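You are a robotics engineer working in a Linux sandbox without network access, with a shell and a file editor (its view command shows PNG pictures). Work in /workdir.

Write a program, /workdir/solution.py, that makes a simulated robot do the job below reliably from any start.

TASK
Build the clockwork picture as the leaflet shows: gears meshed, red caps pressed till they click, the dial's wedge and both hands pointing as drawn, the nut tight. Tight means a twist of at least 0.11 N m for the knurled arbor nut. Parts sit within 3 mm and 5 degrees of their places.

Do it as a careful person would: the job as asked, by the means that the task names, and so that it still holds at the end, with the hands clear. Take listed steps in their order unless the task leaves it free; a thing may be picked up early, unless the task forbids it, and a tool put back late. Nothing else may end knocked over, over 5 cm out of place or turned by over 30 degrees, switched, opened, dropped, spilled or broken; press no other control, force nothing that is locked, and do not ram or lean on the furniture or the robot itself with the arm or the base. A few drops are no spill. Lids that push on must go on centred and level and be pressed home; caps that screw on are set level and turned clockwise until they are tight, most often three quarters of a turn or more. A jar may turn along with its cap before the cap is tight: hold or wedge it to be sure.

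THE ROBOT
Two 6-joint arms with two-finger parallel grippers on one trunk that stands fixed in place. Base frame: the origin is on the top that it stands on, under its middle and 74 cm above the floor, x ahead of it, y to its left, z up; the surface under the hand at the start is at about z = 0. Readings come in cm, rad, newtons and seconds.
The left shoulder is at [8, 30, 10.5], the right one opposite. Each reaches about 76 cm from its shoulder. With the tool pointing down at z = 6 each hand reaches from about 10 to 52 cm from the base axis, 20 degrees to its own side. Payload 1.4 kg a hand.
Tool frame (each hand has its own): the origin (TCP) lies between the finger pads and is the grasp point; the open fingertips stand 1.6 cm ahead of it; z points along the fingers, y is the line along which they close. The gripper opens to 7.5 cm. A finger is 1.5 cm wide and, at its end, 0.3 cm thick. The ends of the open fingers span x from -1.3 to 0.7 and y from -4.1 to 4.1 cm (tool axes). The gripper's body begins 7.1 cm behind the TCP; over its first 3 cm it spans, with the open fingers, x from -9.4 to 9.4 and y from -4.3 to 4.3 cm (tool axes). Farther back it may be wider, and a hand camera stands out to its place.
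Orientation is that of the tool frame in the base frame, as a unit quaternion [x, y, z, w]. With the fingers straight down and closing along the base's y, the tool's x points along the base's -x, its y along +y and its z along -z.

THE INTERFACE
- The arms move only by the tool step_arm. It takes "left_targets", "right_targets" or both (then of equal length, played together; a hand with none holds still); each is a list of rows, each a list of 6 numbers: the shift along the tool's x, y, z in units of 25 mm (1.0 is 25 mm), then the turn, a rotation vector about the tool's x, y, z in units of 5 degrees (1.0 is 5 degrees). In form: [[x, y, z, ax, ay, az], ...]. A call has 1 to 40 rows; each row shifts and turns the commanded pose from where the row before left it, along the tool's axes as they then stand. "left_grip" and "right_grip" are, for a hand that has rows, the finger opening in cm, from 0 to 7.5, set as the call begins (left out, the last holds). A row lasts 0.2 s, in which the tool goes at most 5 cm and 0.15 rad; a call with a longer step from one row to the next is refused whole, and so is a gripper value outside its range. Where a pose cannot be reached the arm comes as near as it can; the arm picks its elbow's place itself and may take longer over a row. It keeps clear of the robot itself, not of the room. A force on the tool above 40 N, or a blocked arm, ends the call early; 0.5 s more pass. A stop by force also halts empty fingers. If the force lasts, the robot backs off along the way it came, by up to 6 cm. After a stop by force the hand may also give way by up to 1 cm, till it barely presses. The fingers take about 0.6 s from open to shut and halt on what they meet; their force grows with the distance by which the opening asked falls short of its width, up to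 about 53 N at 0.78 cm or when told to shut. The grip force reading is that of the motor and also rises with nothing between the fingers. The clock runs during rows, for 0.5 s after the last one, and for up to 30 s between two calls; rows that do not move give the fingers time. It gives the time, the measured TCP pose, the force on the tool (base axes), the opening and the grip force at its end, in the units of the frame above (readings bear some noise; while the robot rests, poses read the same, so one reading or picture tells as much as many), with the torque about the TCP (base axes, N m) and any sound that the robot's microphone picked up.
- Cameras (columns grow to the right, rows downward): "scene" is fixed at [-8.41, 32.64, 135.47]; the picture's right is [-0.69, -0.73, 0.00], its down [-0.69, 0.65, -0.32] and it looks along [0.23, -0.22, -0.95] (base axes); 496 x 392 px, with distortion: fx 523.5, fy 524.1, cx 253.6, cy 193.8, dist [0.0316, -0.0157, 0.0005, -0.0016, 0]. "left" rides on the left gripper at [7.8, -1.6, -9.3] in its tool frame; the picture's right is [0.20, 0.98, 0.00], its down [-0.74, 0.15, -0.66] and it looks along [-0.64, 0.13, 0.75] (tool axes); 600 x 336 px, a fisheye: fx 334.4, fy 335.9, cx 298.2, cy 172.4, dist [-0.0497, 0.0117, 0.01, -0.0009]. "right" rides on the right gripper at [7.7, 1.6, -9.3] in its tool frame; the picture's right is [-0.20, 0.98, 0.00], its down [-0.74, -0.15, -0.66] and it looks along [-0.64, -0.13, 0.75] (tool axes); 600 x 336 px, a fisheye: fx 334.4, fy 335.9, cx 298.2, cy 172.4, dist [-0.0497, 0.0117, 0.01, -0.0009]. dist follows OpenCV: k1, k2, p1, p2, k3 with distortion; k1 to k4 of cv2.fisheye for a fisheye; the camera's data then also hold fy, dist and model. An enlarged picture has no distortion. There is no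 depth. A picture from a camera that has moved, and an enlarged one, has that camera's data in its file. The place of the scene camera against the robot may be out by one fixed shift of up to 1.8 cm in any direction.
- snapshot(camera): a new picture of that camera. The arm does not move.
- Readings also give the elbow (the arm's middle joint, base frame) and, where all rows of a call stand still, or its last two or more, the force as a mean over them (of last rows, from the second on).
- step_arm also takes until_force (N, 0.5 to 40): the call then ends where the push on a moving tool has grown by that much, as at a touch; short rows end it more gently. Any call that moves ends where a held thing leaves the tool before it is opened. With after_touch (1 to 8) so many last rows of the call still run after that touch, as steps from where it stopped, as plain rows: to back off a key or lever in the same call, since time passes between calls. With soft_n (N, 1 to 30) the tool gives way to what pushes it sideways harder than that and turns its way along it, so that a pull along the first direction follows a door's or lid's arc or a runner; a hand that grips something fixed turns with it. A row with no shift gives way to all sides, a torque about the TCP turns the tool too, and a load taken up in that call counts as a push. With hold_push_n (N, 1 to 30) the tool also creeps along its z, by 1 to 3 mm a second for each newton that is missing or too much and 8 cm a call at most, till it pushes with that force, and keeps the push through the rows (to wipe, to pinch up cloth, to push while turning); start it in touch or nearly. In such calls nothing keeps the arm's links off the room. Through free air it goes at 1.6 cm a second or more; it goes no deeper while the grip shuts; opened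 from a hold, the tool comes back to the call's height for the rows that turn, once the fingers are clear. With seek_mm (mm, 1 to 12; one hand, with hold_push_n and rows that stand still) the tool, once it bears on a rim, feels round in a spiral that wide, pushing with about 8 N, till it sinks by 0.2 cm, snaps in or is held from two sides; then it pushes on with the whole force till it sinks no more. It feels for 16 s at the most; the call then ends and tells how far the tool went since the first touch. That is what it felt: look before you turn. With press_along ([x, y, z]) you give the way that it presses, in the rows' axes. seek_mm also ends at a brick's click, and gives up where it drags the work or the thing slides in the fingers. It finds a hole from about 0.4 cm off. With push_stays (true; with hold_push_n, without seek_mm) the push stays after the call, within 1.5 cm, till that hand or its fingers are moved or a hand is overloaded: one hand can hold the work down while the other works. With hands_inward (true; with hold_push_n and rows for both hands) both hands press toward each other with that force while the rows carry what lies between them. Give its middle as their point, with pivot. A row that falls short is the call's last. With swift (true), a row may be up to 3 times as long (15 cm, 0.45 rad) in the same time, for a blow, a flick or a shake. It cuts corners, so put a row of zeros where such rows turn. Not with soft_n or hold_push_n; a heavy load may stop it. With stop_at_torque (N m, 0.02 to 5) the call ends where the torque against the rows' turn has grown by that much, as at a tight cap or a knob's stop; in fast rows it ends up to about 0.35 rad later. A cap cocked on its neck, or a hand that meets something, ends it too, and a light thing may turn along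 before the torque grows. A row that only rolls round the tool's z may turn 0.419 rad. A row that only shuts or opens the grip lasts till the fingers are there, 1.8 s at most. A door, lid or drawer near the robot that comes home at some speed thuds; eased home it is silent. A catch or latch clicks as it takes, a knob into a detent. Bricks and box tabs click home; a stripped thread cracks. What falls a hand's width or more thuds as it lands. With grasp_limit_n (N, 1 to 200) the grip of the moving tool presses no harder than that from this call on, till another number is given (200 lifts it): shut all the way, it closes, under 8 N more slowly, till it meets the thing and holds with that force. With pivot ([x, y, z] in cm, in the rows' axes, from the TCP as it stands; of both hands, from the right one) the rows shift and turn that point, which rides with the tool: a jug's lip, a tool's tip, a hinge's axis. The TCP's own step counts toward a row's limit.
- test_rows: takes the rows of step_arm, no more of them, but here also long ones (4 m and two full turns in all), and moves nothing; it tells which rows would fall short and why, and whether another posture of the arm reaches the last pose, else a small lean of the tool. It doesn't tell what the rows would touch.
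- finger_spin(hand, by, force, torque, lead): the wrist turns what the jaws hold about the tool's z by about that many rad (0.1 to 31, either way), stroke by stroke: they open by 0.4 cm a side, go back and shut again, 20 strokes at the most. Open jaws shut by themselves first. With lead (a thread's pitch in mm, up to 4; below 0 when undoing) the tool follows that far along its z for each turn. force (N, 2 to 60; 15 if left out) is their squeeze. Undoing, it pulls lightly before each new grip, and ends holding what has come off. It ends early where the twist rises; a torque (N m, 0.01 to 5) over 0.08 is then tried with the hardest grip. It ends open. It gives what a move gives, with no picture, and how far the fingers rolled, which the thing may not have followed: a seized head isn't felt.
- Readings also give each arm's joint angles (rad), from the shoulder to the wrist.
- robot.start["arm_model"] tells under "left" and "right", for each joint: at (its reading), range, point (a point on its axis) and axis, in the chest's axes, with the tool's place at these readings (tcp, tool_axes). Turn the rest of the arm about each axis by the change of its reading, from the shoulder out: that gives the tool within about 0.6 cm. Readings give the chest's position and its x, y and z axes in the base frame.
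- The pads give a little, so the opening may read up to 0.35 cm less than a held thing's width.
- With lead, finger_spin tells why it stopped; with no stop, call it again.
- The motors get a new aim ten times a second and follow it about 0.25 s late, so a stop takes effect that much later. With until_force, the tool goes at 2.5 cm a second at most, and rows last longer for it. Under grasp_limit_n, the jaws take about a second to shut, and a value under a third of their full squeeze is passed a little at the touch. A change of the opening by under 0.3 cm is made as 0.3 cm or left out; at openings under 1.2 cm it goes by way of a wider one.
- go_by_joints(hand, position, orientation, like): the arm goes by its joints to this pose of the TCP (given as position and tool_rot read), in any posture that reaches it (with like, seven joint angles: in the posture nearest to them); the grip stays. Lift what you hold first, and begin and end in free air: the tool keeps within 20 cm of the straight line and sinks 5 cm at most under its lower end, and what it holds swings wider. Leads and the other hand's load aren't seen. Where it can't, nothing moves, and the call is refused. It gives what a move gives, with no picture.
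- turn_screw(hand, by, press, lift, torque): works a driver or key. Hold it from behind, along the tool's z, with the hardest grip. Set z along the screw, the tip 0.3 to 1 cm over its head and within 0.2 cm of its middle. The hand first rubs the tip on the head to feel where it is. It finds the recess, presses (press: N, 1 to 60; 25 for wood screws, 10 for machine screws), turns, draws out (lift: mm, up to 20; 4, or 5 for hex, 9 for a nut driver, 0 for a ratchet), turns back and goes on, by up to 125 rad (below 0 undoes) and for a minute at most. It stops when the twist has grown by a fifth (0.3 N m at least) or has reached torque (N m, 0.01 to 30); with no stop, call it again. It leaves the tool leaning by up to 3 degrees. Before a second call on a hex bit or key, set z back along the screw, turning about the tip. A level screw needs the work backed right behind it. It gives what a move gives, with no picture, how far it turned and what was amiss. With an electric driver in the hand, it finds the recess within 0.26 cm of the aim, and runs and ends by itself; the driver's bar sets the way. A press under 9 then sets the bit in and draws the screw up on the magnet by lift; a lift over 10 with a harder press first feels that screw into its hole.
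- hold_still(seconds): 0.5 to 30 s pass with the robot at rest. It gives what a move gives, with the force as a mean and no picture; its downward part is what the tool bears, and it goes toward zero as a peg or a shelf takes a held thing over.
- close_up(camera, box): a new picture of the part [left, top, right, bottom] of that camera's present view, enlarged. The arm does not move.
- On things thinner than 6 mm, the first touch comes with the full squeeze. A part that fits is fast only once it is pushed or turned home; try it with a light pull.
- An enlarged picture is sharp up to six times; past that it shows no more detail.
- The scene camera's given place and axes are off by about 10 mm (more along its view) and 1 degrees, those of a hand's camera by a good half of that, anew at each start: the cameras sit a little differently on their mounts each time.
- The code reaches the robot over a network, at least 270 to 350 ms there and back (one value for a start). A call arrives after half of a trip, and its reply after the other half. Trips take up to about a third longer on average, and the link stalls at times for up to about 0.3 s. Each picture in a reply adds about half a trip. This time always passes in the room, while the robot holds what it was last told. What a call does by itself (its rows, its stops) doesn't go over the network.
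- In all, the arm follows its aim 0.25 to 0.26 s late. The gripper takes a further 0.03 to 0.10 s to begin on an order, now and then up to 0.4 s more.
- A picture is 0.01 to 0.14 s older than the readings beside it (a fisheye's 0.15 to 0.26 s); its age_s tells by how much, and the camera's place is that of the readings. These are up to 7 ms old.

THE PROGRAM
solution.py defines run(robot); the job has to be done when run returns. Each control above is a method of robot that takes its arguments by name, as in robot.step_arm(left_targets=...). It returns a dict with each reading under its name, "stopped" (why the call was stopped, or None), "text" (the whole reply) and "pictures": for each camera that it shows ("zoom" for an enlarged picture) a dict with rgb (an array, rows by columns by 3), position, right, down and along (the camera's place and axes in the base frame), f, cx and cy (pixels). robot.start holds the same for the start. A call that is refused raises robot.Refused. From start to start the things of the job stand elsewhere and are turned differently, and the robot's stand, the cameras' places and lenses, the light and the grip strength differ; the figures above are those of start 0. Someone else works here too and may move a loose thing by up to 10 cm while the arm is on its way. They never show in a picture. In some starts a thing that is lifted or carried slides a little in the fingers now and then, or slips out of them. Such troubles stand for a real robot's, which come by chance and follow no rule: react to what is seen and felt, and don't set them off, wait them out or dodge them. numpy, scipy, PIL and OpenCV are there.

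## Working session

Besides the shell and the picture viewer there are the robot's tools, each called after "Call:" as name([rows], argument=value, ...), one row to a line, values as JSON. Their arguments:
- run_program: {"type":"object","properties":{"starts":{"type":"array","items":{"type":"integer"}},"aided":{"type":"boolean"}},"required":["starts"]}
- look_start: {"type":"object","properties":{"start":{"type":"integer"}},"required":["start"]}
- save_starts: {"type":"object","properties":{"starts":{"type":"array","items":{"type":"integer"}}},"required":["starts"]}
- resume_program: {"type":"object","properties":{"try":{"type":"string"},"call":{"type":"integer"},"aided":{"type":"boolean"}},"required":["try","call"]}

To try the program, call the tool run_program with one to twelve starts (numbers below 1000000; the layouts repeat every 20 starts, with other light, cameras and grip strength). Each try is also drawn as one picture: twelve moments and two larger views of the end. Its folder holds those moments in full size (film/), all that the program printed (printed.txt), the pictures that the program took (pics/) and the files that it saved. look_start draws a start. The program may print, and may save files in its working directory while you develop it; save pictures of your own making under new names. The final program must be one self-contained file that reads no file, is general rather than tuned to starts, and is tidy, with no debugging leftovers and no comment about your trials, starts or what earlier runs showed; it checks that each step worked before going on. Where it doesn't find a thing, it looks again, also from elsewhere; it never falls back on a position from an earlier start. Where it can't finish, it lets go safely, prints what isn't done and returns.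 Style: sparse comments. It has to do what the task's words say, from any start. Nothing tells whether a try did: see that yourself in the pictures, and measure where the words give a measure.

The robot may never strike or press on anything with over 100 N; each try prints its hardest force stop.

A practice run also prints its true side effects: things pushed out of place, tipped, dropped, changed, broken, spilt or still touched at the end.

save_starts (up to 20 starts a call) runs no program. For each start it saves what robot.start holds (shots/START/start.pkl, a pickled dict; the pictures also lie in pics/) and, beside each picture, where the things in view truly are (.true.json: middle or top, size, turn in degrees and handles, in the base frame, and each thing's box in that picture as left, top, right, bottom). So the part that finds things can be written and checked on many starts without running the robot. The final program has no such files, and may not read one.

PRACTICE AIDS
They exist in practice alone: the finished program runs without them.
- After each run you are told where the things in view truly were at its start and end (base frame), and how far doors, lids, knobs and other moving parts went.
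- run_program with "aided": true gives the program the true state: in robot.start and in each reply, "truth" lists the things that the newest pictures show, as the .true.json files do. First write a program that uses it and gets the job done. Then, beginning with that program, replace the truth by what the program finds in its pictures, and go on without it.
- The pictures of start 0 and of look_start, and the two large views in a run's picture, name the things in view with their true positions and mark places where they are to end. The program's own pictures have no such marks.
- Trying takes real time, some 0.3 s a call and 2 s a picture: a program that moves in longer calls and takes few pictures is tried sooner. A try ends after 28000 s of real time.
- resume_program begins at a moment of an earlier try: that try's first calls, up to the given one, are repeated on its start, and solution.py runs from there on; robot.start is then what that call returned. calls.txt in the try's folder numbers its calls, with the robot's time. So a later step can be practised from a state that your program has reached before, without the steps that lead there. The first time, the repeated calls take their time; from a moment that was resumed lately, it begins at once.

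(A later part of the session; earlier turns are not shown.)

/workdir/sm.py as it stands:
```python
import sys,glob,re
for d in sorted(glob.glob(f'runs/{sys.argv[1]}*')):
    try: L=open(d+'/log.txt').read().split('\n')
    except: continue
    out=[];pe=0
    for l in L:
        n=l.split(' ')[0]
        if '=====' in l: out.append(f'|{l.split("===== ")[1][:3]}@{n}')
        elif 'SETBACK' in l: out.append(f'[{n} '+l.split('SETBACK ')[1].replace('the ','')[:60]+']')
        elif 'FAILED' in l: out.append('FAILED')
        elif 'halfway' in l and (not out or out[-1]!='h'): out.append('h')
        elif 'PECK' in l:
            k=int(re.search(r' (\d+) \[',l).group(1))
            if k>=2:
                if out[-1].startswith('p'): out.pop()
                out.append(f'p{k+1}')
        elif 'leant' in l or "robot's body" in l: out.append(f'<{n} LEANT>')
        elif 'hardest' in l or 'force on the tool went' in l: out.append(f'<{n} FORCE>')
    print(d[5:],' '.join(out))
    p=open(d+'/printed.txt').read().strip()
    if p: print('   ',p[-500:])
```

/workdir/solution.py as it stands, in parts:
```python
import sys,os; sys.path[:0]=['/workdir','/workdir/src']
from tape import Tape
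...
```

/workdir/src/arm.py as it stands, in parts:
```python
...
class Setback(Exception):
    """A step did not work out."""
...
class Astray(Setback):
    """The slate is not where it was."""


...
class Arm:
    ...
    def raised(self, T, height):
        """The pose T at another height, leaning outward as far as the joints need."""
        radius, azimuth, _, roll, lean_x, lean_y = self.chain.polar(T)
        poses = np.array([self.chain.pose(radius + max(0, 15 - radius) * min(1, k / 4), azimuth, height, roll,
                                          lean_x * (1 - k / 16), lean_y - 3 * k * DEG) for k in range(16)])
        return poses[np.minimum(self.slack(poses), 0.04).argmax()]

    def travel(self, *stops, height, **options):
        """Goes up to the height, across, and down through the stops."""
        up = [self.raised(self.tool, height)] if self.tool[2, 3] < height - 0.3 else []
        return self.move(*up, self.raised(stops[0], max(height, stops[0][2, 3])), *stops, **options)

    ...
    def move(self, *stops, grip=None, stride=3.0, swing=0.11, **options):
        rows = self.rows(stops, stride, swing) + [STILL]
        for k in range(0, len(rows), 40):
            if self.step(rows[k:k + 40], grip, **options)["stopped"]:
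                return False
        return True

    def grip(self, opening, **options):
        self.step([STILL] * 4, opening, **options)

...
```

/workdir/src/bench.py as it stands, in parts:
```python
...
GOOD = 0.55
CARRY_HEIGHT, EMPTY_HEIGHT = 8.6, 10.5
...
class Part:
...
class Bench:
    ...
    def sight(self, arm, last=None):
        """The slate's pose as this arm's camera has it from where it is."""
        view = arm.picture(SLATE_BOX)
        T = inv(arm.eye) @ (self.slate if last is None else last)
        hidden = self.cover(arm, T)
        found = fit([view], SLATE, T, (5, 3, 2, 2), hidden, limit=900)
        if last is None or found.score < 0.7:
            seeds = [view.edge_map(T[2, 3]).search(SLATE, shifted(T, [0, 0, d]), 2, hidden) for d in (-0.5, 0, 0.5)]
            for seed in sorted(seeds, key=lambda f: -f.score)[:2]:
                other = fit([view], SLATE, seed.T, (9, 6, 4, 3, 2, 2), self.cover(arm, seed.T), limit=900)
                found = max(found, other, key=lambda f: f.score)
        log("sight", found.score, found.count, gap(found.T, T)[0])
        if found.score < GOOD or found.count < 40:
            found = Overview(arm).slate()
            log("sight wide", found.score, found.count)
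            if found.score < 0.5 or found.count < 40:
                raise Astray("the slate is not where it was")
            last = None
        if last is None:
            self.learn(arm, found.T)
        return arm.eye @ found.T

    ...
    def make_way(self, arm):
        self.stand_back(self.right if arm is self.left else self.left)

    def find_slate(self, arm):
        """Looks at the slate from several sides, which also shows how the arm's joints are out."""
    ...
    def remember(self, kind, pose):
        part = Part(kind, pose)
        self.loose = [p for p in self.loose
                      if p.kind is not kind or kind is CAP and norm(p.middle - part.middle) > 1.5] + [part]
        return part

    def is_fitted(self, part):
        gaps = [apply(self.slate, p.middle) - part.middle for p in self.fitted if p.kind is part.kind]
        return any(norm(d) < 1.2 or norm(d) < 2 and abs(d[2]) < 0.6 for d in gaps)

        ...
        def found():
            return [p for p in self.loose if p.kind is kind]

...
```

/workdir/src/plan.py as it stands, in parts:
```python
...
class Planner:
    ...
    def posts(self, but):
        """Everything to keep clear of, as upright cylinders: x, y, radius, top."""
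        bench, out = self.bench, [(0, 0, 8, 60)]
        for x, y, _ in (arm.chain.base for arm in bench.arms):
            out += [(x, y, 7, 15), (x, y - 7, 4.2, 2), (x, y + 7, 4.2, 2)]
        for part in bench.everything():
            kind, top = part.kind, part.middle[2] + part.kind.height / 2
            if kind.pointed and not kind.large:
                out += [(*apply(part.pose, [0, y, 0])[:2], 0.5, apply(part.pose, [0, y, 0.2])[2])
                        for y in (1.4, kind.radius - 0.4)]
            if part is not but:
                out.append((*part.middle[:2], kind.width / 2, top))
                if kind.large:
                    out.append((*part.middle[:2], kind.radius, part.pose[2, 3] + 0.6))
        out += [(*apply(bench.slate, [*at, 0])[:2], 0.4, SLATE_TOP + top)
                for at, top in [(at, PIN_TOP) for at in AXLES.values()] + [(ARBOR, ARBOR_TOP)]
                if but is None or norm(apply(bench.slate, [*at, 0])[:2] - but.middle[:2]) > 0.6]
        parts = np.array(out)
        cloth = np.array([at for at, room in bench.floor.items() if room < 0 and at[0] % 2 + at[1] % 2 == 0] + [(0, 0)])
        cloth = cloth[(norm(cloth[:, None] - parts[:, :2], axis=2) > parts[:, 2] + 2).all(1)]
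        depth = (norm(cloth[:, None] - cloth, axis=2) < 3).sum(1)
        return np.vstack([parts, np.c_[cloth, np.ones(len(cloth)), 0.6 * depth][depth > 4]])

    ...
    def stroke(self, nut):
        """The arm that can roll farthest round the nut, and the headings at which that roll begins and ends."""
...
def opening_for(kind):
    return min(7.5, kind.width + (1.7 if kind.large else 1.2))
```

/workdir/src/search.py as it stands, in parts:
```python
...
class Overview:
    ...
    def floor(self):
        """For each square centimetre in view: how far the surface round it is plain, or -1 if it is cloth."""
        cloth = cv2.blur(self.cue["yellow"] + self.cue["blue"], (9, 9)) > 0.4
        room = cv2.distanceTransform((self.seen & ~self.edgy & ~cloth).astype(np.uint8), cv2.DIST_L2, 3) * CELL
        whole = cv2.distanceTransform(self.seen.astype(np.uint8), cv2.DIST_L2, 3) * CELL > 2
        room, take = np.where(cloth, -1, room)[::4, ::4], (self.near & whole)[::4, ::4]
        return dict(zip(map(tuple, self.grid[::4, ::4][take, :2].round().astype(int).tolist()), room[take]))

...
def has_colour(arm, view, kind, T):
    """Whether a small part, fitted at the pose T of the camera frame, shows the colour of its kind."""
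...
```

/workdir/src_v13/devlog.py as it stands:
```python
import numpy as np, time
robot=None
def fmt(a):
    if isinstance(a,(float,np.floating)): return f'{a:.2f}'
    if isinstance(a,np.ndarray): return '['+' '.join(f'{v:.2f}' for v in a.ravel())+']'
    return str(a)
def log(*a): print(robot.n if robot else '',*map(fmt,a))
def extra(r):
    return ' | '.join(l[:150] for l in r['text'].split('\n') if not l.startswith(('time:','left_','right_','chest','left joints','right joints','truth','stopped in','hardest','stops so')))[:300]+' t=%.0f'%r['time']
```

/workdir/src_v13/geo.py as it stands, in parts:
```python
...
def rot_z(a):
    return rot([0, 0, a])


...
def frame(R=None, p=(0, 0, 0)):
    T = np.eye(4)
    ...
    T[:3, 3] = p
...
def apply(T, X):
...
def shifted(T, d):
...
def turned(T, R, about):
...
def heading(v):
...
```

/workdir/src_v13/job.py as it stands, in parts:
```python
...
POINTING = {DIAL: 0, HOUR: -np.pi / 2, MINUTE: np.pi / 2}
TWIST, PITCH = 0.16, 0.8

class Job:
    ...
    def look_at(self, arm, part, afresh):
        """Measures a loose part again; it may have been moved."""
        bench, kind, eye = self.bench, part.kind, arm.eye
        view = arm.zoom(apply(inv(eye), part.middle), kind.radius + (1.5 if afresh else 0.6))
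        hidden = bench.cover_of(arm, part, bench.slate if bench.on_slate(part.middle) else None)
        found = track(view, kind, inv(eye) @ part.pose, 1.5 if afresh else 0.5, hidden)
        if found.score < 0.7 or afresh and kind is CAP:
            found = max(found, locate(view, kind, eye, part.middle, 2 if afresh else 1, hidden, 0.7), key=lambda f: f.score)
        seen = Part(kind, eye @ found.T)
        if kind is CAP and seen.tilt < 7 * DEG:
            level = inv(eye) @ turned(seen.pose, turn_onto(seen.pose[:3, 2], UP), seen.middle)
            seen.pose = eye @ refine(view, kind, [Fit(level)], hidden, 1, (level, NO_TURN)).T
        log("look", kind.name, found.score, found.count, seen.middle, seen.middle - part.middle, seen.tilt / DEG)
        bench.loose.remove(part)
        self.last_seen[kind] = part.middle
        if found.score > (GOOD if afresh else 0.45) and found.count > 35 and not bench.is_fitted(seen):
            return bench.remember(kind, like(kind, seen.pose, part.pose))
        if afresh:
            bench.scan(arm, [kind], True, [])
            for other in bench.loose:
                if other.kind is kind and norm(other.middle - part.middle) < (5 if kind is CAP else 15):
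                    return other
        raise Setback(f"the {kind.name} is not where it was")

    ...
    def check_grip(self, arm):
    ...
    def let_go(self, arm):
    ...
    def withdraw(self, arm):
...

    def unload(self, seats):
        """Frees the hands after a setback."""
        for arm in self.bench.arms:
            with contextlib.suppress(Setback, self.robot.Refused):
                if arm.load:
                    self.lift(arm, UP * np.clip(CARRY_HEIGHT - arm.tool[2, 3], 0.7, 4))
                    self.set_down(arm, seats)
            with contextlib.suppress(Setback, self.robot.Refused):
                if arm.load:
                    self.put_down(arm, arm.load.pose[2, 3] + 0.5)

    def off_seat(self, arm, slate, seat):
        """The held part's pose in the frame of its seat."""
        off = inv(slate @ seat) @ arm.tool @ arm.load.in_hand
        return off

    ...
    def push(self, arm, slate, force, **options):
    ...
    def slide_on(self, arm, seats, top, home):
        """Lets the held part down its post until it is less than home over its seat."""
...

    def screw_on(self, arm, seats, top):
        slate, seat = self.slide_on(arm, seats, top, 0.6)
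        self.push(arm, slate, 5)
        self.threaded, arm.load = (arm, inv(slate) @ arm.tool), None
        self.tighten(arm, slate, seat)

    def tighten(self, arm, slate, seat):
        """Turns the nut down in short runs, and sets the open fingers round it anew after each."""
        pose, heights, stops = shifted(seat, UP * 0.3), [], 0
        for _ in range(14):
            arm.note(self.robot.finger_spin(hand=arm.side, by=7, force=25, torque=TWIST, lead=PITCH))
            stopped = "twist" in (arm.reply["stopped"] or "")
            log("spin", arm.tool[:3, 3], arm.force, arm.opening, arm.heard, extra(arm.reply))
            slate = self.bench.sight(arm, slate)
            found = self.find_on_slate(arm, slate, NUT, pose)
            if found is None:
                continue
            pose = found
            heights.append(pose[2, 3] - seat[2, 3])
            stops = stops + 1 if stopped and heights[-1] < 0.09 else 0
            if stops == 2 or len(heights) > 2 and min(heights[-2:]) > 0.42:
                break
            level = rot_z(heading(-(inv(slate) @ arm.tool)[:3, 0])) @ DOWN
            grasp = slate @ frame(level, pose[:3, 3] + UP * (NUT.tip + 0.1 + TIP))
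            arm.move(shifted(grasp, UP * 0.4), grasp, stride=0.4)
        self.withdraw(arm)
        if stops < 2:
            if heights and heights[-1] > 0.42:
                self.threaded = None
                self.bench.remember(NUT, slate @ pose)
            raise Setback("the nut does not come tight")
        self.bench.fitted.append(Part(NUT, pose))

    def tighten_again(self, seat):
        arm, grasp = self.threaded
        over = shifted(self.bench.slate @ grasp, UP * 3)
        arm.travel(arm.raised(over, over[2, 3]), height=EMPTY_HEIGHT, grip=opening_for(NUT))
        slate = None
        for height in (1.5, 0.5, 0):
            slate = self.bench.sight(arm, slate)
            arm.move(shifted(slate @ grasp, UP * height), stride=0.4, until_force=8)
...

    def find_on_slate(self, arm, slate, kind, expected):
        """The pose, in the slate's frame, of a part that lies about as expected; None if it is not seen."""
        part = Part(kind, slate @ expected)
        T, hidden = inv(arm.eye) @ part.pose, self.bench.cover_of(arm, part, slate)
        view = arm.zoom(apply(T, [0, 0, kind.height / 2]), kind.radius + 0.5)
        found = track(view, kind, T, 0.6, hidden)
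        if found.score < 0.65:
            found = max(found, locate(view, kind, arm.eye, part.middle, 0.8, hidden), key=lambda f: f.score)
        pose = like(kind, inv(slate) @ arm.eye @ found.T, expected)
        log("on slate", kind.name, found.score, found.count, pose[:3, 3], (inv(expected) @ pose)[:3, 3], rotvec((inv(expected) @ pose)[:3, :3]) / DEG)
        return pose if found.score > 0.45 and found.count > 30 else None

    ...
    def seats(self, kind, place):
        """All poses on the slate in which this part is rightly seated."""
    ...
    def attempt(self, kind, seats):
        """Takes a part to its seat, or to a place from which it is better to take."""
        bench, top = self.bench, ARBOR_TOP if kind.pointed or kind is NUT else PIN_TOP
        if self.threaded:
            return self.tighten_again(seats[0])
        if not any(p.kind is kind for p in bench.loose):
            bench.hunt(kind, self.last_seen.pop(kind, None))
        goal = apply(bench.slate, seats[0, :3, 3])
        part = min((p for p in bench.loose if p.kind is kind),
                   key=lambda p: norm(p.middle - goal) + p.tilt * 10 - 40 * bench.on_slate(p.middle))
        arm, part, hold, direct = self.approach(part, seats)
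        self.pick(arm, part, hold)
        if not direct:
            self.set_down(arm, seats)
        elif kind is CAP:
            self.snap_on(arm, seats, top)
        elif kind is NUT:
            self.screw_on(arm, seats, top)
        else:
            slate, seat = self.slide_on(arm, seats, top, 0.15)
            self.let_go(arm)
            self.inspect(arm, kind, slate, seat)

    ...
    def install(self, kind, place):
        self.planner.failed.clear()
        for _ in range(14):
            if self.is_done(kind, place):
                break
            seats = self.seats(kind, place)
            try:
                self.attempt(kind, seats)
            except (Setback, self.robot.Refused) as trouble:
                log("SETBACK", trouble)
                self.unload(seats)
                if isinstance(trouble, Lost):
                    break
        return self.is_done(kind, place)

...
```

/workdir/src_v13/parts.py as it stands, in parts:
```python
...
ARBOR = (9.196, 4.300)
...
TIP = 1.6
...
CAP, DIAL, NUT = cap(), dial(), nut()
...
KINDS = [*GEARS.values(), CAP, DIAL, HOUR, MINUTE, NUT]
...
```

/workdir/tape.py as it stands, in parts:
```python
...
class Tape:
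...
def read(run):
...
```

View /workdir/v/a.png

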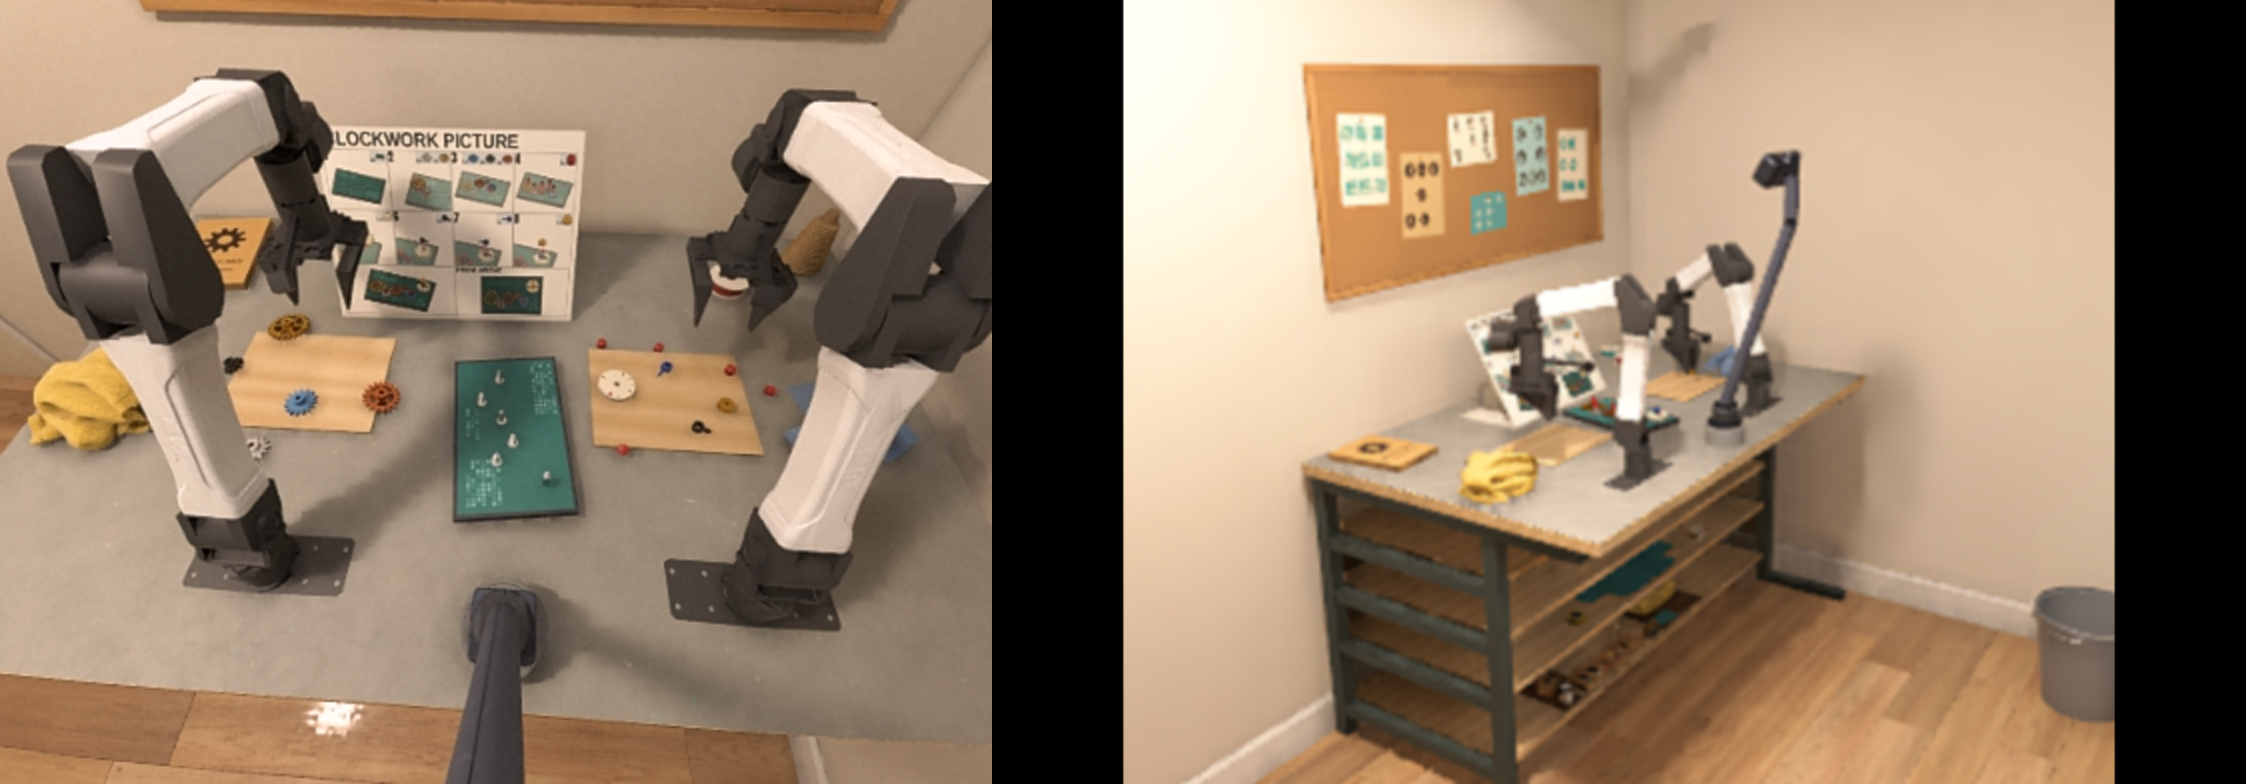

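```bash
cd /workdir && grep -B2 -E "leant|robot's body" runs/013_start5006/log.txt runs/012_start1009/log.txt runs/010_start[13]/log.txt | cut -c1-300 | head -40
```

```text
runs/013_start5006/log.txt-266    step left 3 [14.91 -19.18 3.74] F [1.30 -2.40 0.40] 2.79   t=541
runs/013_start5006/log.txt-267 look cap 0.82 149.20 [13.75 -20.73 1.25] [-0.28 -0.21 0.07] 178.55
runs/013_start5006/log.txt:268    step left 7 [14.52 -19.37 3.59] F [-0.20 1.90 0.50] 2.79  left hand out of reach, approached as far as the arm can: row 3 (row 3: the arm would meet the robot's body; short by 0.3 cm and 0.0 rad) t=544
--
runs/012_start1009/log.txt-136    step left 4 [10.96 41.48 4.42] F [1.20 1.40 9.30] 3.44   t=234
runs/012_start1009/log.txt-137 look blue gear 0.89 305.65 [10.52 41.69 0.90] [-0.12 0.02 -0.11] 0.12
runs/012_start1009/log.txt:138    step left 8 [11.40 41.69 4.26] F [2.00 0.50 4.30] 3.46 stopped in row 4 (left hand): touch (hand on the robot's body)  t=236
--
runs/012_start1009/log.txt-142    step left 4 [10.74 41.89 4.35] F [0.60 0.30 1.70] 3.46   t=243
runs/012_start1009/log.txt-143 look blue gear 0.88 309.80 [10.63 41.63 1.03] [-0.03 -0.11 0.02] 0.29
runs/012_start1009/log.txt:144    step left 7 [10.96 42.53 3.56] F [1.40 -0.50 3.00] 3.46 stopped in row 5 (left hand): touch (hand on the robot's body)  t=245
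--
runs/012_start1009/log.txt-148    step left 4 [10.66 41.92 4.37] F [0.20 1.20 3.30] 3.44   t=252
runs/012_start1009/log.txt-149 look blue gear 0.88 310.28 [10.57 41.66 0.99] [-0.13 -0.07 -0.02] 0.07
runs/012_start1009/log.txt:150    step left 6 [10.94 42.55 3.44] F [0.10 0.40 -0.70] 3.46 stopped in row 5 (left hand): touch (hand on the robot's body)  t=254
--
runs/010_start1/log.txt-50 scan black gear [6.86 -39.49 1.20] 0.22 54.24 [8.15 -39.58 1.19] 10.53
runs/010_start1/log.txt-51 scan hour hand [6.36 -39.62 1.20] 0.50 62.07 [7.12 -38.87 1.57] 34.48
runs/010_start1/log.txt:52    step right 7 [22.48 -50.60 14.27] F [0.50 1.00 -1.00] 0.00 stopped in row 6 (right hand): the arm was blocked (forearm on something outside); the commanded pose is now the measured one the right forearm leant on something, up to 49 N | hardest press of base, trunk or ar
--
runs/010_start1/log.txt-55 scan hour hand [9.04 -33.09 1.20] 0.26 39.38 [10.35 -32.81 0.99] 39.55
runs/010_start1/log.txt-55 ===== brass gear
runs/010_start1/log.txt:56    step right 21 [25.63 -41.05 12.65] F [0.48 -0.34 -0.11] 0.00  the right forearm leant on something, up to 5 N | hardest press of base, trunk or arm so far: 39 N | stops so far: 1
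--
runs/010_start1/log.txt-216 scan black gear [5.66 -34.44 1.20] 0.27 64.63 [6.15 -34.52 0.18] 21.96
runs/010_start1/log.txt-216 scan black gear [10.91 -35.44 1.20] 0.23 57.18 [11.22 -33.18 -1.09] 38.12
runs/010_start1/log.txt:217    step right 7 [23.68 -51.05 14.01] F [-0.20 0.60 -1.10] 0.00 stopped in row 4 (right hand): the arm was blocked; the commanded pose is now the measured one the right forearm leant on something, up to 29 N | hardest press of base, trunk or arm so far: 39 N | stops so far
--
runs/010_start1/log.txt-260 scan black gear [45.61 -60.86 1.20] 0.25 63.46 [46.77 -62.08 -0.08] 19.68
runs/010_start1/log.txt-260 scan black gear [18.98 -32.24 1.20] 0.32 78.40 [18.97 -33.03 0.67] 11.17
runs/010_start1/log.txt:261    step right 7 [15.68 -55.28 14.13] F [1.00 -1.20 1.10] 0.00 stopped in row 4 (right hand): the arm was blocked (forearm on something outside); the commanded pose is now the measured one the right forearm leant on something, up to 31 N | hardest press of base, trunk or a
--
runs/010_start3/log.txt-44 scan cap [31.13 -27.77 1.20] 0.78 99.78 [30.86 -27.99 -0.55] 1.13
runs/010_start3/log.txt-45    step right 7 [30.39 -43.67 13.93] F [-0.15 -0.90 0.07] 0.00  
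runs/010_start3/log.txt:47    step right 7 [28.09 -46.16 14.10] F [0.60 0.70 1.30] 0.00 stopped in row 4 (right hand): the arm was blocked; the commanded pose is now the measured one the right forearm leant on something, up to 28 N | stops so far: 1 | stopped in row 4 (right hand): the arm was block
runs/010_start3/log.txt-48 ===== brass gear
runs/010_start3/log.txt:49    step right 18 [25.41 -40.81 12.87] F [-0.11 0.03 0.06] 0.00  the right forearm leant on something, up to 6 N | stops so far: 1
```

```bash
cd /workdir && python - <<'E'
def sub(path, old, new):
    s=open(path).read()
    assert s.count(old)==1, (path, old, s.count(old))
    open(path,'w').write(s.replace(old,new))
sub('src/plan.py','[(0, 0, 8, 60)]','[(0, 0, 6, 60)]')
s=open('src/job.py').read()
a=s.index('    def screw_on('); b=s.index('    def find_on_slate(')
s=s[:a]+'''    def screw_on(self, arm, seats, top):
        slate, seat = self.slide_on(arm, seats, top, 0.6)
        self.push(arm, slate, 5)
        self.check_grip(arm)
        self.threaded = inv(slate) @ self.let_go(arm).pose
        self.tighten(seat)

    def round_nut(self, slate, yaw, height=0.0):
        """The tool pose that has the fingers on two flats of the nut, at the yaw or up to one flat short of it."""
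        flats = heading(self.threaded[:3, 0])
        flats += NUT.period * np.floor((yaw - heading(slate[:3, 0]) - flats) / NUT.period)
        return slate @ frame(rot_z(flats) @ DOWN, [*self.threaded[:2, 3], self.threaded[2, 3] + NUT.tip + TIP + height])

    def find_nut(self, arm, slate):
        slate = self.bench.sight(arm, slate)
        pose = self.find_on_slate(arm, slate, NUT, self.threaded)
        if pose is None or norm(pose[:2, 3] - ARBOR) > 0.4:
            self.threaded = None
            self.last_seen[NUT] = apply(slate, [*ARBOR, 0])
            raise Setback("the nut is not on the arbor")
        self.threaded = pose
        return slate

    def roll(self, arm, slate, turn, swing):
        """Rolls the hand clockwise about the arbor and along its thread; False if the twist stops it."""
        axis, start = slate[:3, 2], arm.tool
        stops = [shifted(turned(start, rot(-a * axis), apply(slate, self.threaded[:3, 3])), -a * LEAD * axis)
                 for a in np.linspace(0, turn, int(turn / 0.5) + 2)[1:]]
        free = arm.move(*stops, swing=swing, stop_at_torque=TWIST)
        log("roll", turn, swing, gap(start, arm.tool)[1], "miss", (arm.tool - stops[-1])[:3, 3], arm.force, arm.twist, arm.heard)
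        return free

    def tighten(self, seat):
        """Turns the nut down stroke by stroke; before each the open fingers are set round it anew."""
        bench, slate, stops, rolled = self.bench, None, 0, 0
        arm, first, last = self.planner.stroke(Part(NUT, bench.slate @ seat))
        bench.make_way(arm)
        over = self.round_nut(bench.slate, first, 3)
        arm.travel(arm.raised(over, over[2, 3]), height=EMPTY_HEIGHT, grip=opening_for(NUT))
        slate = self.find_nut(arm, None)
        arm.move(self.round_nut(slate, first, 1.5), stride=0.5, until_force=8)
        while rolled < 70:
            slate = self.find_nut(arm, slate)
            height = self.threaded[2, 3] - seat[2, 3]
            if stops == 2 or rolled > 15 and height > 0.42:
                break
            grasp = self.round_nut(slate, first + 4 * DEG)
            arm.move(shifted(grasp, UP * 0.3), grasp, stride=0.3, until_force=8)
            log("at nut", (arm.tool - grasp)[:3, 3], gap(arm.tool, grasp)[1] / DEG, arm.force, arm.twist)
            arm.grip(NUT.width - 0.55)
            log("gripped", arm.opening, arm.force, arm.twist)
            turn = (heading(-grasp[:3, 0]) - last) % (2 * np.pi)
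            quick = np.clip((height - 0.1) / LEAD, 0, turn)
            free = all(self.roll(arm, slate, part, swing) for part, swing in ((quick, 0.11), (turn - quick, 0.03))
                       if part > 0.05)
            stops = 0 if free or height > 0.1 else stops + 1
            rolled += turn
            self.threaded = self.threaded @ frame(rot_z(-gap(grasp, arm.tool)[1]), [0, 0, -LEAD * turn * free])
            arm.grip(opening_for(NUT) + 0.4)
            arm.move(shifted(arm.tool, UP * 0.4), self.round_nut(slate, first, 0.5))
        self.withdraw(arm)
        if stops < 2:
            if height > 0.42:
                bench.remember(NUT, slate @ self.threaded)
                self.threaded = None
            raise Setback("the nut does not come tight")
        bench.fitted.append(Part(NUT, self.threaded))

'''+s[b:]
open('src/job.py','w').write(s)
sub('src/job.py','TWIST, PITCH = 0.16, 0.8','TWIST, LEAD = 0.16, 0.08 / (2 * np.pi)')
sub('src/job.py','''        if self.threaded:
            return self.tighten_again(seats[0])''','''        if self.threaded is not None:
            return self.tighten(seats[0])''')
sub('src/job.py','''        if found.score > (GOOD if afresh else 0.45) and found.count > 35 and not bench.is_fitted(seen):''',
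'''        sure = found.score > (GOOD if afresh else 0.45) and found.count > 35 and has_colour(arm, view, kind, found.T)
        if sure and not bench.is_fitted(seen):''')
sub('src/job.py','''        self.planner.failed.clear()
        for _ in range(14):''','''        self.planner.failed.clear()
        self.last_seen.clear()
        for _ in range(14):''')
sub('src/job.py','''                self.unload(seats)
                if isinstance(trouble, Lost):''','''                if isinstance(trouble, Astray):
                    self.regain_slate(trouble.arm)
                self.unload(seats)
                if isinstance(trouble, Lost):''')
sub('src/job.py','''    def unload(self, seats):''','''    def regain_slate(self, arm):
        with contextlib.suppress(Setback, self.robot.Refused):
            arm.move(shifted(arm.tool, UP * 2), stride=0.8)
            self.bench.find_slate(arm)

    def unload(self, seats):''')
sub('src/arm.py','''    """The slate is not where it was."""
''','''    """An arm does not see the slate where it was."""

    def __init__(self, arm):
        super().__init__("the slate is not where it was")
        self.arm = arm
''')
sub('src/bench.py','raise Astray("the slate is not where it was")','raise Astray(arm)')
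sub('src/job.py','''        off = inv(slate @ seat) @ arm.tool @ arm.load.in_hand
        return off''','''        return inv(slate @ seat) @ arm.tool @ arm.load.in_hand''')
E
cat > stub.py <<'E'
import sys,os,pickle; sys.path[:0]=['/workdir','/workdir/src']
from tape import Tape
import devlog
from job import *
def save(j,name):
    class P(pickle.Pickler):
        def persistent_id(s,o):
            if o is j.robot: return 'robot'
            if isinstance(o,Kind): return str(KINDS.index(o))
    with open(name,'wb') as f: P(f).dump(j)
def load(robot,name):
    class U(pickle.Unpickler):
        def persistent_load(s,i): return robot if i=='robot' else KINDS[int(i)]
    return U(open(name,'rb')).load()
def run(robot):
    sys.stdout=open('log.txt','w',buffering=1)
    devlog.robot=robot=Tape(robot)
    mode=int(os.getcwd().split('start')[-1].split('_')[0])//1000
    t=Job.tighten
    def tighten(self,seat):
        save(self,f'state{robot.n}.pkl'); t(self,seat); save(self,f'state{robot.n}.pkl')
    Job.tighten=tighten
    Job(robot).run({1:KINDS[:5],2:[CAP],3:KINDS[6:],4:[NUT]}.get(mode,KINDS))
E
cp stub.py solution.py; cd src && python -c "import job"
```

```text
(no output)
```

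Call:
run_program(starts=[3013,3005,3006,3004], aided=true)

```text
start 3013: the program ran to its end; ended at 895 s after 507 calls; force stops 0; side effects: none; picture: runs/014_start3013/film.png
truly, at the start (base frame, cm): painted slate with axles middle [32.2, 1.7, 2.6], turned -17.0 degrees; brass gear wheel middle [40.4, 45.5, 1.4], turned -3.0 degrees; silver gear wheel middle [30.8, 43.2, 1.4], turned 180.0 degrees; copper gear wheel middle [26.3, 32.9, 1.4], turned -102.0 degrees; black gear wheel middle [39.4, 33.5, 1.4], turned 100.0 degrees; blue gear wheel middle [22.3, 41.2, 0.8], turned 164.0 degrees; clock dial middle [28.3, -22.6, 1.1], turned -87.0 degrees; black hour hand middle [33.0, -35.1, 1.1], turned 141.0 degrees; blue minute hand middle [37.2, -17.2, 1.1], turned -150.0 degrees; red axle cap middle [23.9, -31.5, 0.7], turned 6.0 degrees; red axle cap middle [34.1, -23.9, 1.3], turned 42.0 degrees; red axle cap middle [45.2, -23.3, 0.7], turned 65.0 degrees; red axle cap middle [39.6, -34.7, 1.3], turned 12.0 degrees; red axle cap middle [25.0, -36.5, 1.3], turned 11.0 degrees; knurled arbor nut middle [30.3, -15.3, 1.2], turned -109.0 degrees; gear wheel board middle [34.5, 34.5, 0.3], turned -90.0 degrees
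truly, at the end (base frame, cm): painted slate with axles middle [32.1, 1.7, 2.6], turned -17.0 degrees; brass gear wheel middle [40.4, 45.5, 1.4], turned -3.0 degrees; silver gear wheel middle [30.8, 43.2, 1.4], turned 180.0 degrees; copper gear wheel middle [26.3, 32.9, 1.4], turned -102.0 degrees; black gear wheel middle [39.4, 33.5, 1.4], turned 100.0 degrees; blue gear wheel middle [22.3, 41.2, 0.8], turned 164.0 degrees; clock dial middle [42.2, 3.1, 2.1], turned -17.0 degrees; black hour hand middle [42.9, 2.9, 3.0], turned -107.0 degrees; blue minute hand middle [41.3, 3.3, 3.9], turned 73.0 degrees; red axle cap middle [23.9, -31.5, 0.7], turned 6.0 degrees; red axle cap middle [34.1, -23.9, 1.3], turned 42.0 degrees; red axle cap middle [45.2, -23.3, 0.7], turned 65.0 degrees; red axle cap middle [39.6, -34.7, 1.3], turned 12.0 degrees; red axle cap middle [25.0, -36.5, 1.3], turned 11.0 degrees; knurled arbor nut middle [42.2, 3.1, 5.1], turned 2.0 degrees; gear wheel board middle [34.5, 34.5, 0.3], turned -90.0 degrees

start 3005: the program ran to its end; ended at 535 s after 230 calls; force stops 0; side effects: none; picture: runs/014_start3005/film.png
truly, at the start (base frame, cm): painted slate with axles middle [26.6, 0.8, 2.6], turned -173.0 degrees; brass gear wheel middle [45.5, 41.6, 1.2], turned -142.0 degrees; silver gear wheel middle [21.4, 38.2, 0.8], turned 74.0 degrees; copper gear wheel middle [31.4, 21.6, 1.3], turned 15.0 degrees; black gear wheel middle [36.1, 47.7, 1.2], turned -34.0 degrees; blue gear wheel middle [29.5, 34.0, 1.4], turned -178.0 degrees; clock dial middle [35.9, -16.1, 1.1], turned 59.0 degrees; black hour hand middle [28.7, -28.6, 1.1], turned 165.0 degrees; blue minute hand middle [39.7, -24.3, 1.1], turned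 49.0 degrees; red axle cap middle [24.3, -16.1, 1.0], turned -141.0 degrees; red axle cap middle [44.8, -24.3, 0.7], turned -106.0 degrees; red axle cap middle [40.2, -35.3, 1.3], turned 55.0 degrees; red axle cap middle [45.2, -14.4, 0.7], turned -97.0 degrees; red axle cap middle [36.7, -40.8, 0.8], turned -13.0 degrees; knurled arbor nut middle [33.0, -32.9, 1.2], turned -144.0 degrees; clock parts board middle [34.5, -24.5, 0.3], turned -90.0 degrees
truly, at the end (base frame, cm): painted slate with axles middle [26.6, 0.8, 2.6], turned -173.0 degrees; brass gear wheel middle [45.5, 41.6, 1.2], turned -142.0 degrees; silver gear wheel middle [21.4, 38.2, 0.8], turned 74.0 degrees; copper gear wheel middle [31.4, 21.6, 1.3], turned 15.0 degrees; black gear wheel middle [36.1, 47.7, 1.2], turned -34.0 degrees; blue gear wheel middle [29.5, 34.0, 1.4], turned -178.0 degrees; clock dial middle [17.9, -4.6, 2.0], turned -173.0 degrees; black hour hand middle [17.3, -4.7, 2.9], turned 96.0 degrees; blue minute hand middle [18.9, -4.5, 3.8], turned -84.0 degrees; red axle cap middle [24.3, -16.1, 1.0], turned -141.0 degrees; red axle cap middle [44.8, -24.3, 0.7], turned -106.0 degrees; red axle cap middle [40.2, -35.3, 1.3], turned 55.0 degrees; red axle cap middle [45.2, -14.4, 0.7], turned -97.0 degrees; red axle cap middle [36.7, -40.8, 0.8], turned -13.0 degrees; knurled arbor nut middle [18.0, -4.6, 4.9], turned -87.0 degrees; gear wheel board middle [34.5, 34.5, 0.3], turned -90.0 degrees

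start 3006: the program ran to its end; ended at 571 s after 240 calls; force stops 0; side effects: none; picture: runs/014_start3006/film.png
truly, at the start (base frame, cm): painted slate with axles middle [21.5, 5.0, 2.6], turned 2.0 degrees; brass gear wheel middle [34.6, 47.0, 1.3], turned 29.0 degrees; silver gear wheel middle [20.6, 35.6, 1.4], turned -81.0 degrees; copper gear wheel middle [28.1, 34.4, 1.4], turned -105.0 degrees; black gear wheel middle [19.9, 22.8, 1.3], turned -4.0 degrees; blue gear wheel middle [21.8, 43.3, 1.4], turned 158.0 degrees; clock dial middle [28.2, -20.4, 1.1], turned 104.0 degrees; black hour hand middle [19.5, -29.2, 1.1], turned -76.0 degrees; blue minute hand middle [21.4, -12.1, 1.1], turned -75.0 degrees; red axle cap middle [20.0, -18.4, 1.3], turned 102.0 degrees; red axle cap middle [33.4, -33.8, 1.3], turned 126.0 degrees; red axle cap middle [13.1, -20.3, 0.7], turned -81.0 degrees; red axle cap middle [34.6, -23.9, 1.3], turned -170.0 degrees; red axle cap middle [25.0, -27.8, 1.3], turned 172.0 degrees; knurled arbor nut middle [17.5, -33.6, 1.2], turned 143.0 degrees; clockwork leaflet middle [48.6, -7.1, 13.3], turned -91.0 degrees
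truly, at the end (base frame, cm): painted slate with axles middle [21.5, 5.0, 2.6], turned 2.0 degrees; brass gear wheel middle [34.6, 47.0, 1.3], turned 29.0 degrees; silver gear wheel middle [20.6, 35.6, 1.4], turned -81.0 degrees; copper gear wheel middle [28.1, 34.4, 1.4], turned -105.0 degrees; black gear wheel middle [19.9, 22.8, 1.3], turned -4.0 degrees; blue gear wheel middle [21.8, 43.3, 1.4], turned 158.0 degrees; clock dial middle [30.6, 9.7, 2.0], turned 2.0 degrees; black hour hand middle [31.3, 9.7, 2.9], turned -88.0 degrees; blue minute hand middle [29.6, 9.7, 3.8], turned 91.0 degrees; red axle cap middle [20.0, -18.4, 1.3], turned 102.0 degrees; red axle cap middle [33.4, -33.8, 1.3], turned 126.0 degrees; red axle cap middle [13.1, -20.3, 0.7], turned -81.0 degrees; red axle cap middle [34.6, -23.9, 1.3], turned -170.0 degrees; red axle cap middle [25.0, -27.8, 1.3], turned 172.0 degrees; knurled arbor nut middle [30.5, 9.7, 4.9], turned 175.0 degrees; gear wheel board middle [25.7, 36.9, 0.3], turned -81.0 degrees

start 3004: the program ran to its end; ended at 582 s after 237 calls; force stops 0; side effects: none; picture: runs/014_start3004/film.png
truly, at the start (base frame, cm): painted slate with axles middle [29.6, 10.4, 2.6], turned -97.0 degrees; brass gear wheel middle [35.3, 44.9, 1.4], turned 29.0 degrees; copper gear wheel middle [29.1, 31.5, 1.4], turned -104.0 degrees; black gear wheel middle [37.8, 35.4, 1.4], turned 180.0 degrees; blue gear wheel middle [25.8, 40.6, 1.4], turned 4.0 degrees; clock dial middle [38.7, -30.9, 0.9], turned 27.0 degrees; black hour hand middle [26.7, -22.2, 1.1], turned -1.0 degrees; blue minute hand middle [19.0, -20.3, 1.1], turned 170.0 degrees; red axle cap middle [25.6, -29.6, 1.3], turned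 -102.0 degrees; red axle cap middle [28.0, -8.3, 1.3], turned 126.0 degrees; red axle cap middle [19.2, -33.8, 0.7], turned -21.0 degrees; red axle cap middle [16.8, -10.3, 0.7], turned -84.0 degrees; red axle cap middle [30.8, -18.0, 1.3], turned -17.0 degrees; knurled arbor nut middle [37.6, -10.3, 1.2], turned -158.0 degrees; gear wheel board middle [29.5, 39.5, 0.3], turned -90.0 degrees; clock parts board middle [28.5, -19.0, 0.3], turned -93.0 degrees
truly, at the end (base frame, cm): painted slate with axles middle [29.6, 10.4, 2.6], turned -97.0 degrees; brass gear wheel middle [35.3, 44.9, 1.4], turned 29.0 degrees; copper gear wheel middle [29.1, 31.5, 1.4], turned -104.0 degrees; black gear wheel middle [37.8, 35.4, 1.4], turned 180.0 degrees; blue gear wheel middle [25.8, 40.6, 1.4], turned 4.0 degrees; clock dial middle [32.9, 0.8, 2.0], turned -97.0 degrees; black hour hand middle [32.7, 0.1, 2.9], turned 173.0 degrees; blue minute hand middle [32.9, 1.7, 3.8], turned -8.0 degrees; red axle cap middle [25.6, -29.6, 1.3], turned -102.0 degrees; red axle cap middle [28.0, -8.3, 1.3], turned 126.0 degrees; red axle cap middle [19.2, -33.8, 0.7], turned -21.0 degrees; red axle cap middle [16.8, -10.3, 0.7], turned -84.0 degrees; red axle cap middle [30.8, -18.0, 1.3], turned -17.0 degrees; knurled arbor nut middle [32.8, 0.8, 4.9], turned 57.0 degrees; gear wheel board middle [29.5, 39.5, 0.3], turned -90.0 degrees; napkin middle [25.0, -45.3, 2.0], its own corners [[24.1, -36.5, 0.1], [22.7, -43.5, 0.6], [24.0, -55.7, 0.1], [33.1, -39.4, 0.1]], 24% lying open
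```

```bash
cd /workdir; python sm.py 014; awk '/===== nut/{f=1} f' runs/014_start3005/log.txt | grep -E "stroke|roll|at nut|gripped|on slate|SETBACK|PECK|stopped" | cut -c1-220; echo;  awk '/===== nut/{f=1} f' runs/014_start3013/log.txt | grep -E "stroke|roll|on slate|SETBACK|PECK|stopped" | cut -c1-200 | awk 'NR<14 || NR>50'
```

```text
014_start3004 |dia@40 |hou@61 |min@86 |nut@110
014_start3005 |dia@36 |hou@57 |min@78 |nut@103
014_start3006 |dia@40 |hou@61 |min@85 |nut@110
014_start3013 |dia@36 |hou@60 |min@87 |nut@114 [334 nut does not come tight] [344 nut is fast] [357 nut is fast] [370 nut is fast] [383 nut is fast] [397 nut is fast] [410 nut is fast] [423 nut is fast] [436 nut is fast] [449 nut is fast] [462 nut is fast] [475 nut is fast] [492 nut is fast] [506 nut is fast] FAILED
118    step right 7 [17.37 -4.41 6.66] F [-1.20 0.80 2.40] 2.38 stopped in row 7 (right hand): touch  t=194
120 PECK nut 0 [-0.03 0.00 0.49] 
123 stroke 0.22 right 175.92 -49.08
126 on slate nut 0.83 122.98 [9.17 4.31 3.19] [0.01 -0.05 0.03] [-0.03 -0.08 -0.01]
129 on slate nut 0.80 119.72 [9.17 4.31 3.18] [-0.00 0.00 -0.01] [-0.02 0.05 -0.02]
130 at nut [-0.05 0.02 0.11] 0.12 [-0.10 0.30 0.00] 0.01
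131 gripped 2.38 [-0.43 -0.34 1.90] 0.01
133 roll 3.58 0.11 2.71 miss [-0.16 -0.10 -0.06] [0.44 0.35 0.79] 0.02 
137 on slate nut 0.74 103.86 [9.16 4.32 3.16] [0.01 0.01 0.02] [-0.04 -0.04 11.09]
138 at nut [0.01 -0.08 0.02] 0.15 [0.30 -0.30 0.10] 0.00
139 gripped 2.31 [0.97 -0.65 -0.15] 0.00
141 roll 3.67 0.11 2.62 miss [-0.05 -0.07 -0.06] [-0.04 -0.70 -2.12] 0.01 
145 on slate nut 0.76 106.88 [9.16 4.31 3.09] [0.01 -0.01 -0.02] [-0.08 0.06 7.58]
146 at nut [0.01 -0.02 0.05] 0.24 [-1.10 0.40 0.30] 0.00
147 gripped 2.28 [-0.82 0.17 0.86] 0.00
149 roll 3.79 0.11 2.51 miss [0.03 -0.20 -0.05] [0.66 0.43 0.53] 0.03 
153 on slate nut 0.82 122.36 [9.17 4.30 3.04] [-0.01 0.00 -0.00] [0.06 0.00 13.11]
154 at nut [-0.05 0.00 0.04] 0.58 [0.60 -1.30 -0.20] 0.01
155 gripped 2.38 [0.02 -0.87 0.18] -0.01
157 roll 3.61 0.11 2.68 miss [-0.07 -0.12 -0.08] [0.52 0.40 -0.01] 0.02 
161 on slate nut 0.74 103.89 [9.18 4.34 3.00] [0.02 0.03 0.01] [0.03 -0.14 6.76]
162 at nut [-0.05 0.02 0.06] 0.22 [0.40 0.50 0.00] -0.04
163 gripped 2.31 [0.03 -0.72 0.20] 0.01
165 roll 3.66 0.11 2.64 miss [0.01 -0.08 -0.06] [0.91 1.56 0.16] -0.01 
169 on slate nut 0.76 106.52 [9.13 4.35 2.94] [0.01 -0.04 -0.02] [0.01 -0.06 8.51]
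170 at nut [-0.01 0.05 0.06] 0.13 [0.30 -0.80 -0.20] 0.00
171 gripped 2.28 [-0.17 -0.86 0.02] 0.01
173 roll 3.79 0.11 2.50 miss [-0.09 -0.06 -0.05] [0.75 0.36 3.20] 0.02 
177 on slate nut 0.79 110.24 [9.16 4.30 2.91] [-0.05 -0.02 0.02] [0.14 -0.03 10.58]
178 at nut [-0.12 -0.03 -0.05] 0.71 [1.30 0.60 1.00] 0.03
179 gripped 2.38 [0.39 -1.22 0.06] -0.01
181 roll 3.57 0.11 2.72 miss [-0.05 -0.13 -0.07] [0.13 0.88 0.02] 0.00 
185 on slate nut 0.79 111.12 [9.17 4.32 2.87] [-0.01 0.02 0.00] [0.11 -0.07 12.34]
186 at nut [-0.01 -0.05 -0.02] 0.19 [0.70 0.70 -0.30] -0.03
187 gripped 2.31 [0.16 0.70 0.55] -0.02
189 roll 3.67 0.11 2.63 miss [-0.06 -0.07 -0.09] [0.64 1.28 0.37] 0.03 
193 on slate nut 0.78 108.63 [9.16 4.31 2.82] [0.00 0.01 -0.00] [0.00 -0.00 8.56]
194 at nut [0.03 0.01 0.04] 0.41 [-0.10 0.10 -0.10] -0.01
195 gripped 2.28 [0.02 -0.31 0.00] 0.01
196 roll 1.45 0.11 1.44 miss [0.06 -0.07 -0.06] [0.00 -1.40 0.00] 0.02 
199 roll 2.36 0.03 2.36 miss [0.02 -0.11 -0.00] [0.48 -0.98 -2.08] 0.01 
203 on slate nut 0.77 108.01 [9.17 4.32 2.76] [0.01 -0.00 -0.01] [-0.03 0.02 10.92]
204 at nut [-0.05 -0.08 0.05] 0.07 [0.30 0.70 0.60] 0.00
205 gripped 2.38 [0.68 1.96 1.24] 0.01
209 roll 3.61 0.03 2.67 miss [0.03 -0.13 -0.10] [1.90 2.50 0.20] 0.06 
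213 on slate nut 0.79 110.18 [9.17 4.32 2.70] [-0.00 0.00 -0.01] [0.06 0.06 6.56]
214 at nut [0.01 0.02 0.12] 0.36 [0.30 0.90 0.60] -0.03
215 gripped 2.28 [0.53 0.99 -0.10] -0.03
217    step right 40 [17.34 -4.41 6.35] F [-0.50 0.40 0.20] 2.24 stopped in row 19 (right hand): the torque grew by the amount asked  t=508
217 roll 3.67 0.03 1.62 miss [0.11 -0.03 -0.04] [-0.50 0.40 0.20] -0.02 
221 on slate nut 0.79 109.91 [9.16 4.31 2.70] [0.01 0.01 -0.00] [0.09 -0.13 8.14]
222 at nut [-0.01 -0.12 0.02] 0.09 [-1.10 0.60 0.10] 0.01
223 gripped 2.31 [-0.09 0.00 0.40] -0.02
224    step right 40 [17.21 -4.39 6.35] F [0.00 1.60 1.20] 2.24 stopped in row 6 (right hand): the torque grew by the amount asked  t=521
224 roll 3.76 0.03 0.11 miss [-0.08 -0.03 0.05] [0.00 1.60 1.20] -0.03 
228 on slate nut 0.77 108.34 [9.17 4.32 2.70] [-0.01 -0.00 -0.00] [-0.02 0.01 6.31]

129    step right 6 [42.02 3.04 7.10] F [-1.30 -1.40 -1.50] 2.38 stopped in row 4 (right hand): touch  t=206
131 PECK nut 0 [-0.08 -0.10 0.97] 
134 PECK nut 1 [-0.03 0.00 0.47] 
137 stroke 1.67 left -96.67 -156.67
141 on slate nut 0.77 108.47 [9.18 4.33 3.18] [0.06 0.04 0.01] [0.02 -0.19 -0.17]
144 on slate nut 0.80 118.86 [9.18 4.33 3.17] [0.00 0.00 -0.00] [-0.06 0.00 0.12]
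147 roll 0.87 0.11 0.85 miss [0.04 -0.00 0.01] [2.50 -1.20 1.50] 0.06 
151 on slate nut 0.77 108.40 [9.20 4.33 3.17] [-0.00 0.02 0.01] [0.05 0.00 -5.41]
154 roll 0.96 0.11 0.96 miss [-0.04 0.01 -0.02] [1.40 -1.60 3.00] 0.00 
158 on slate nut 0.82 122.10 [9.19 4.33 3.15] [0.01 -0.00 -0.01] [-0.04 -0.13 4.78]
161 roll 0.62 0.11 0.61 miss [0.13 0.05 0.01] [1.60 -0.60 1.80] 0.04 
165 on slate nut 0.79 111.18 [9.19 4.34 3.16] [-0.00 -0.01 0.01] [-0.13 0.03 -5.55]
168 roll 0.96 0.11 0.95 miss [-0.03 0.04 -0.02] [2.50 -3.00 4.30] 0.01 
301 roll 0.64 0.11 0.63 miss [-0.00 0.06 -0.03] [1.00 -1.10 1.50] 0.04 
305 on slate nut 0.79 110.68 [9.19 4.34 2.96] [0.00 0.00 0.01] [0.05 -0.04 -4.23]
308 roll 0.99 0.11 0.97 miss [-0.04 0.08 -0.02] [1.00 -2.00 2.10] 0.06 
312 on slate nut 0.81 120.33 [9.19 4.33 2.92] [0.02 -0.01 -0.02] [0.00 -0.05 5.99]
315 roll 0.65 0.11 0.63 miss [0.01 0.06 -0.00] [1.20 -1.50 1.80] 0.03 
319 on slate nut 0.80 112.18 [9.21 4.33 2.94] [-0.01 0.02 0.02] [0.02 -0.01 -5.70]
322 roll 0.96 0.11 0.95 miss [0.01 0.08 -0.04] [0.70 -0.80 1.80] 0.01 
326 on slate nut 0.81 121.14 [9.19 4.33 2.92] [0.02 -0.00 -0.01] [-0.04 -0.08 5.89]
329 roll 0.64 0.11 0.64 miss [-0.02 0.06 -0.03] [1.20 -1.30 1.50] 0.01 
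333 on slate nut 0.77 108.06 [9.34 4.26 3.18] [-0.16 0.02 0.27] [-0.06 0.37 -5.24]
334 SETBACK the nut does not come tight
344 SETBACK the nut is fast
357 SETBACK the nut is fast
370 SETBACK the nut is fast
383 SETBACK the nut is fast
397 SETBACK the nut is fast
410 SETBACK the nut is fast
423 SETBACK the nut is fast
436 SETBACK the nut is fast
449 SETBACK the nut is fast
462 SETBACK the nut is fast
475 SETBACK the nut is fast
492 SETBACK the nut is fast
506 SETBACK the nut is fast
```

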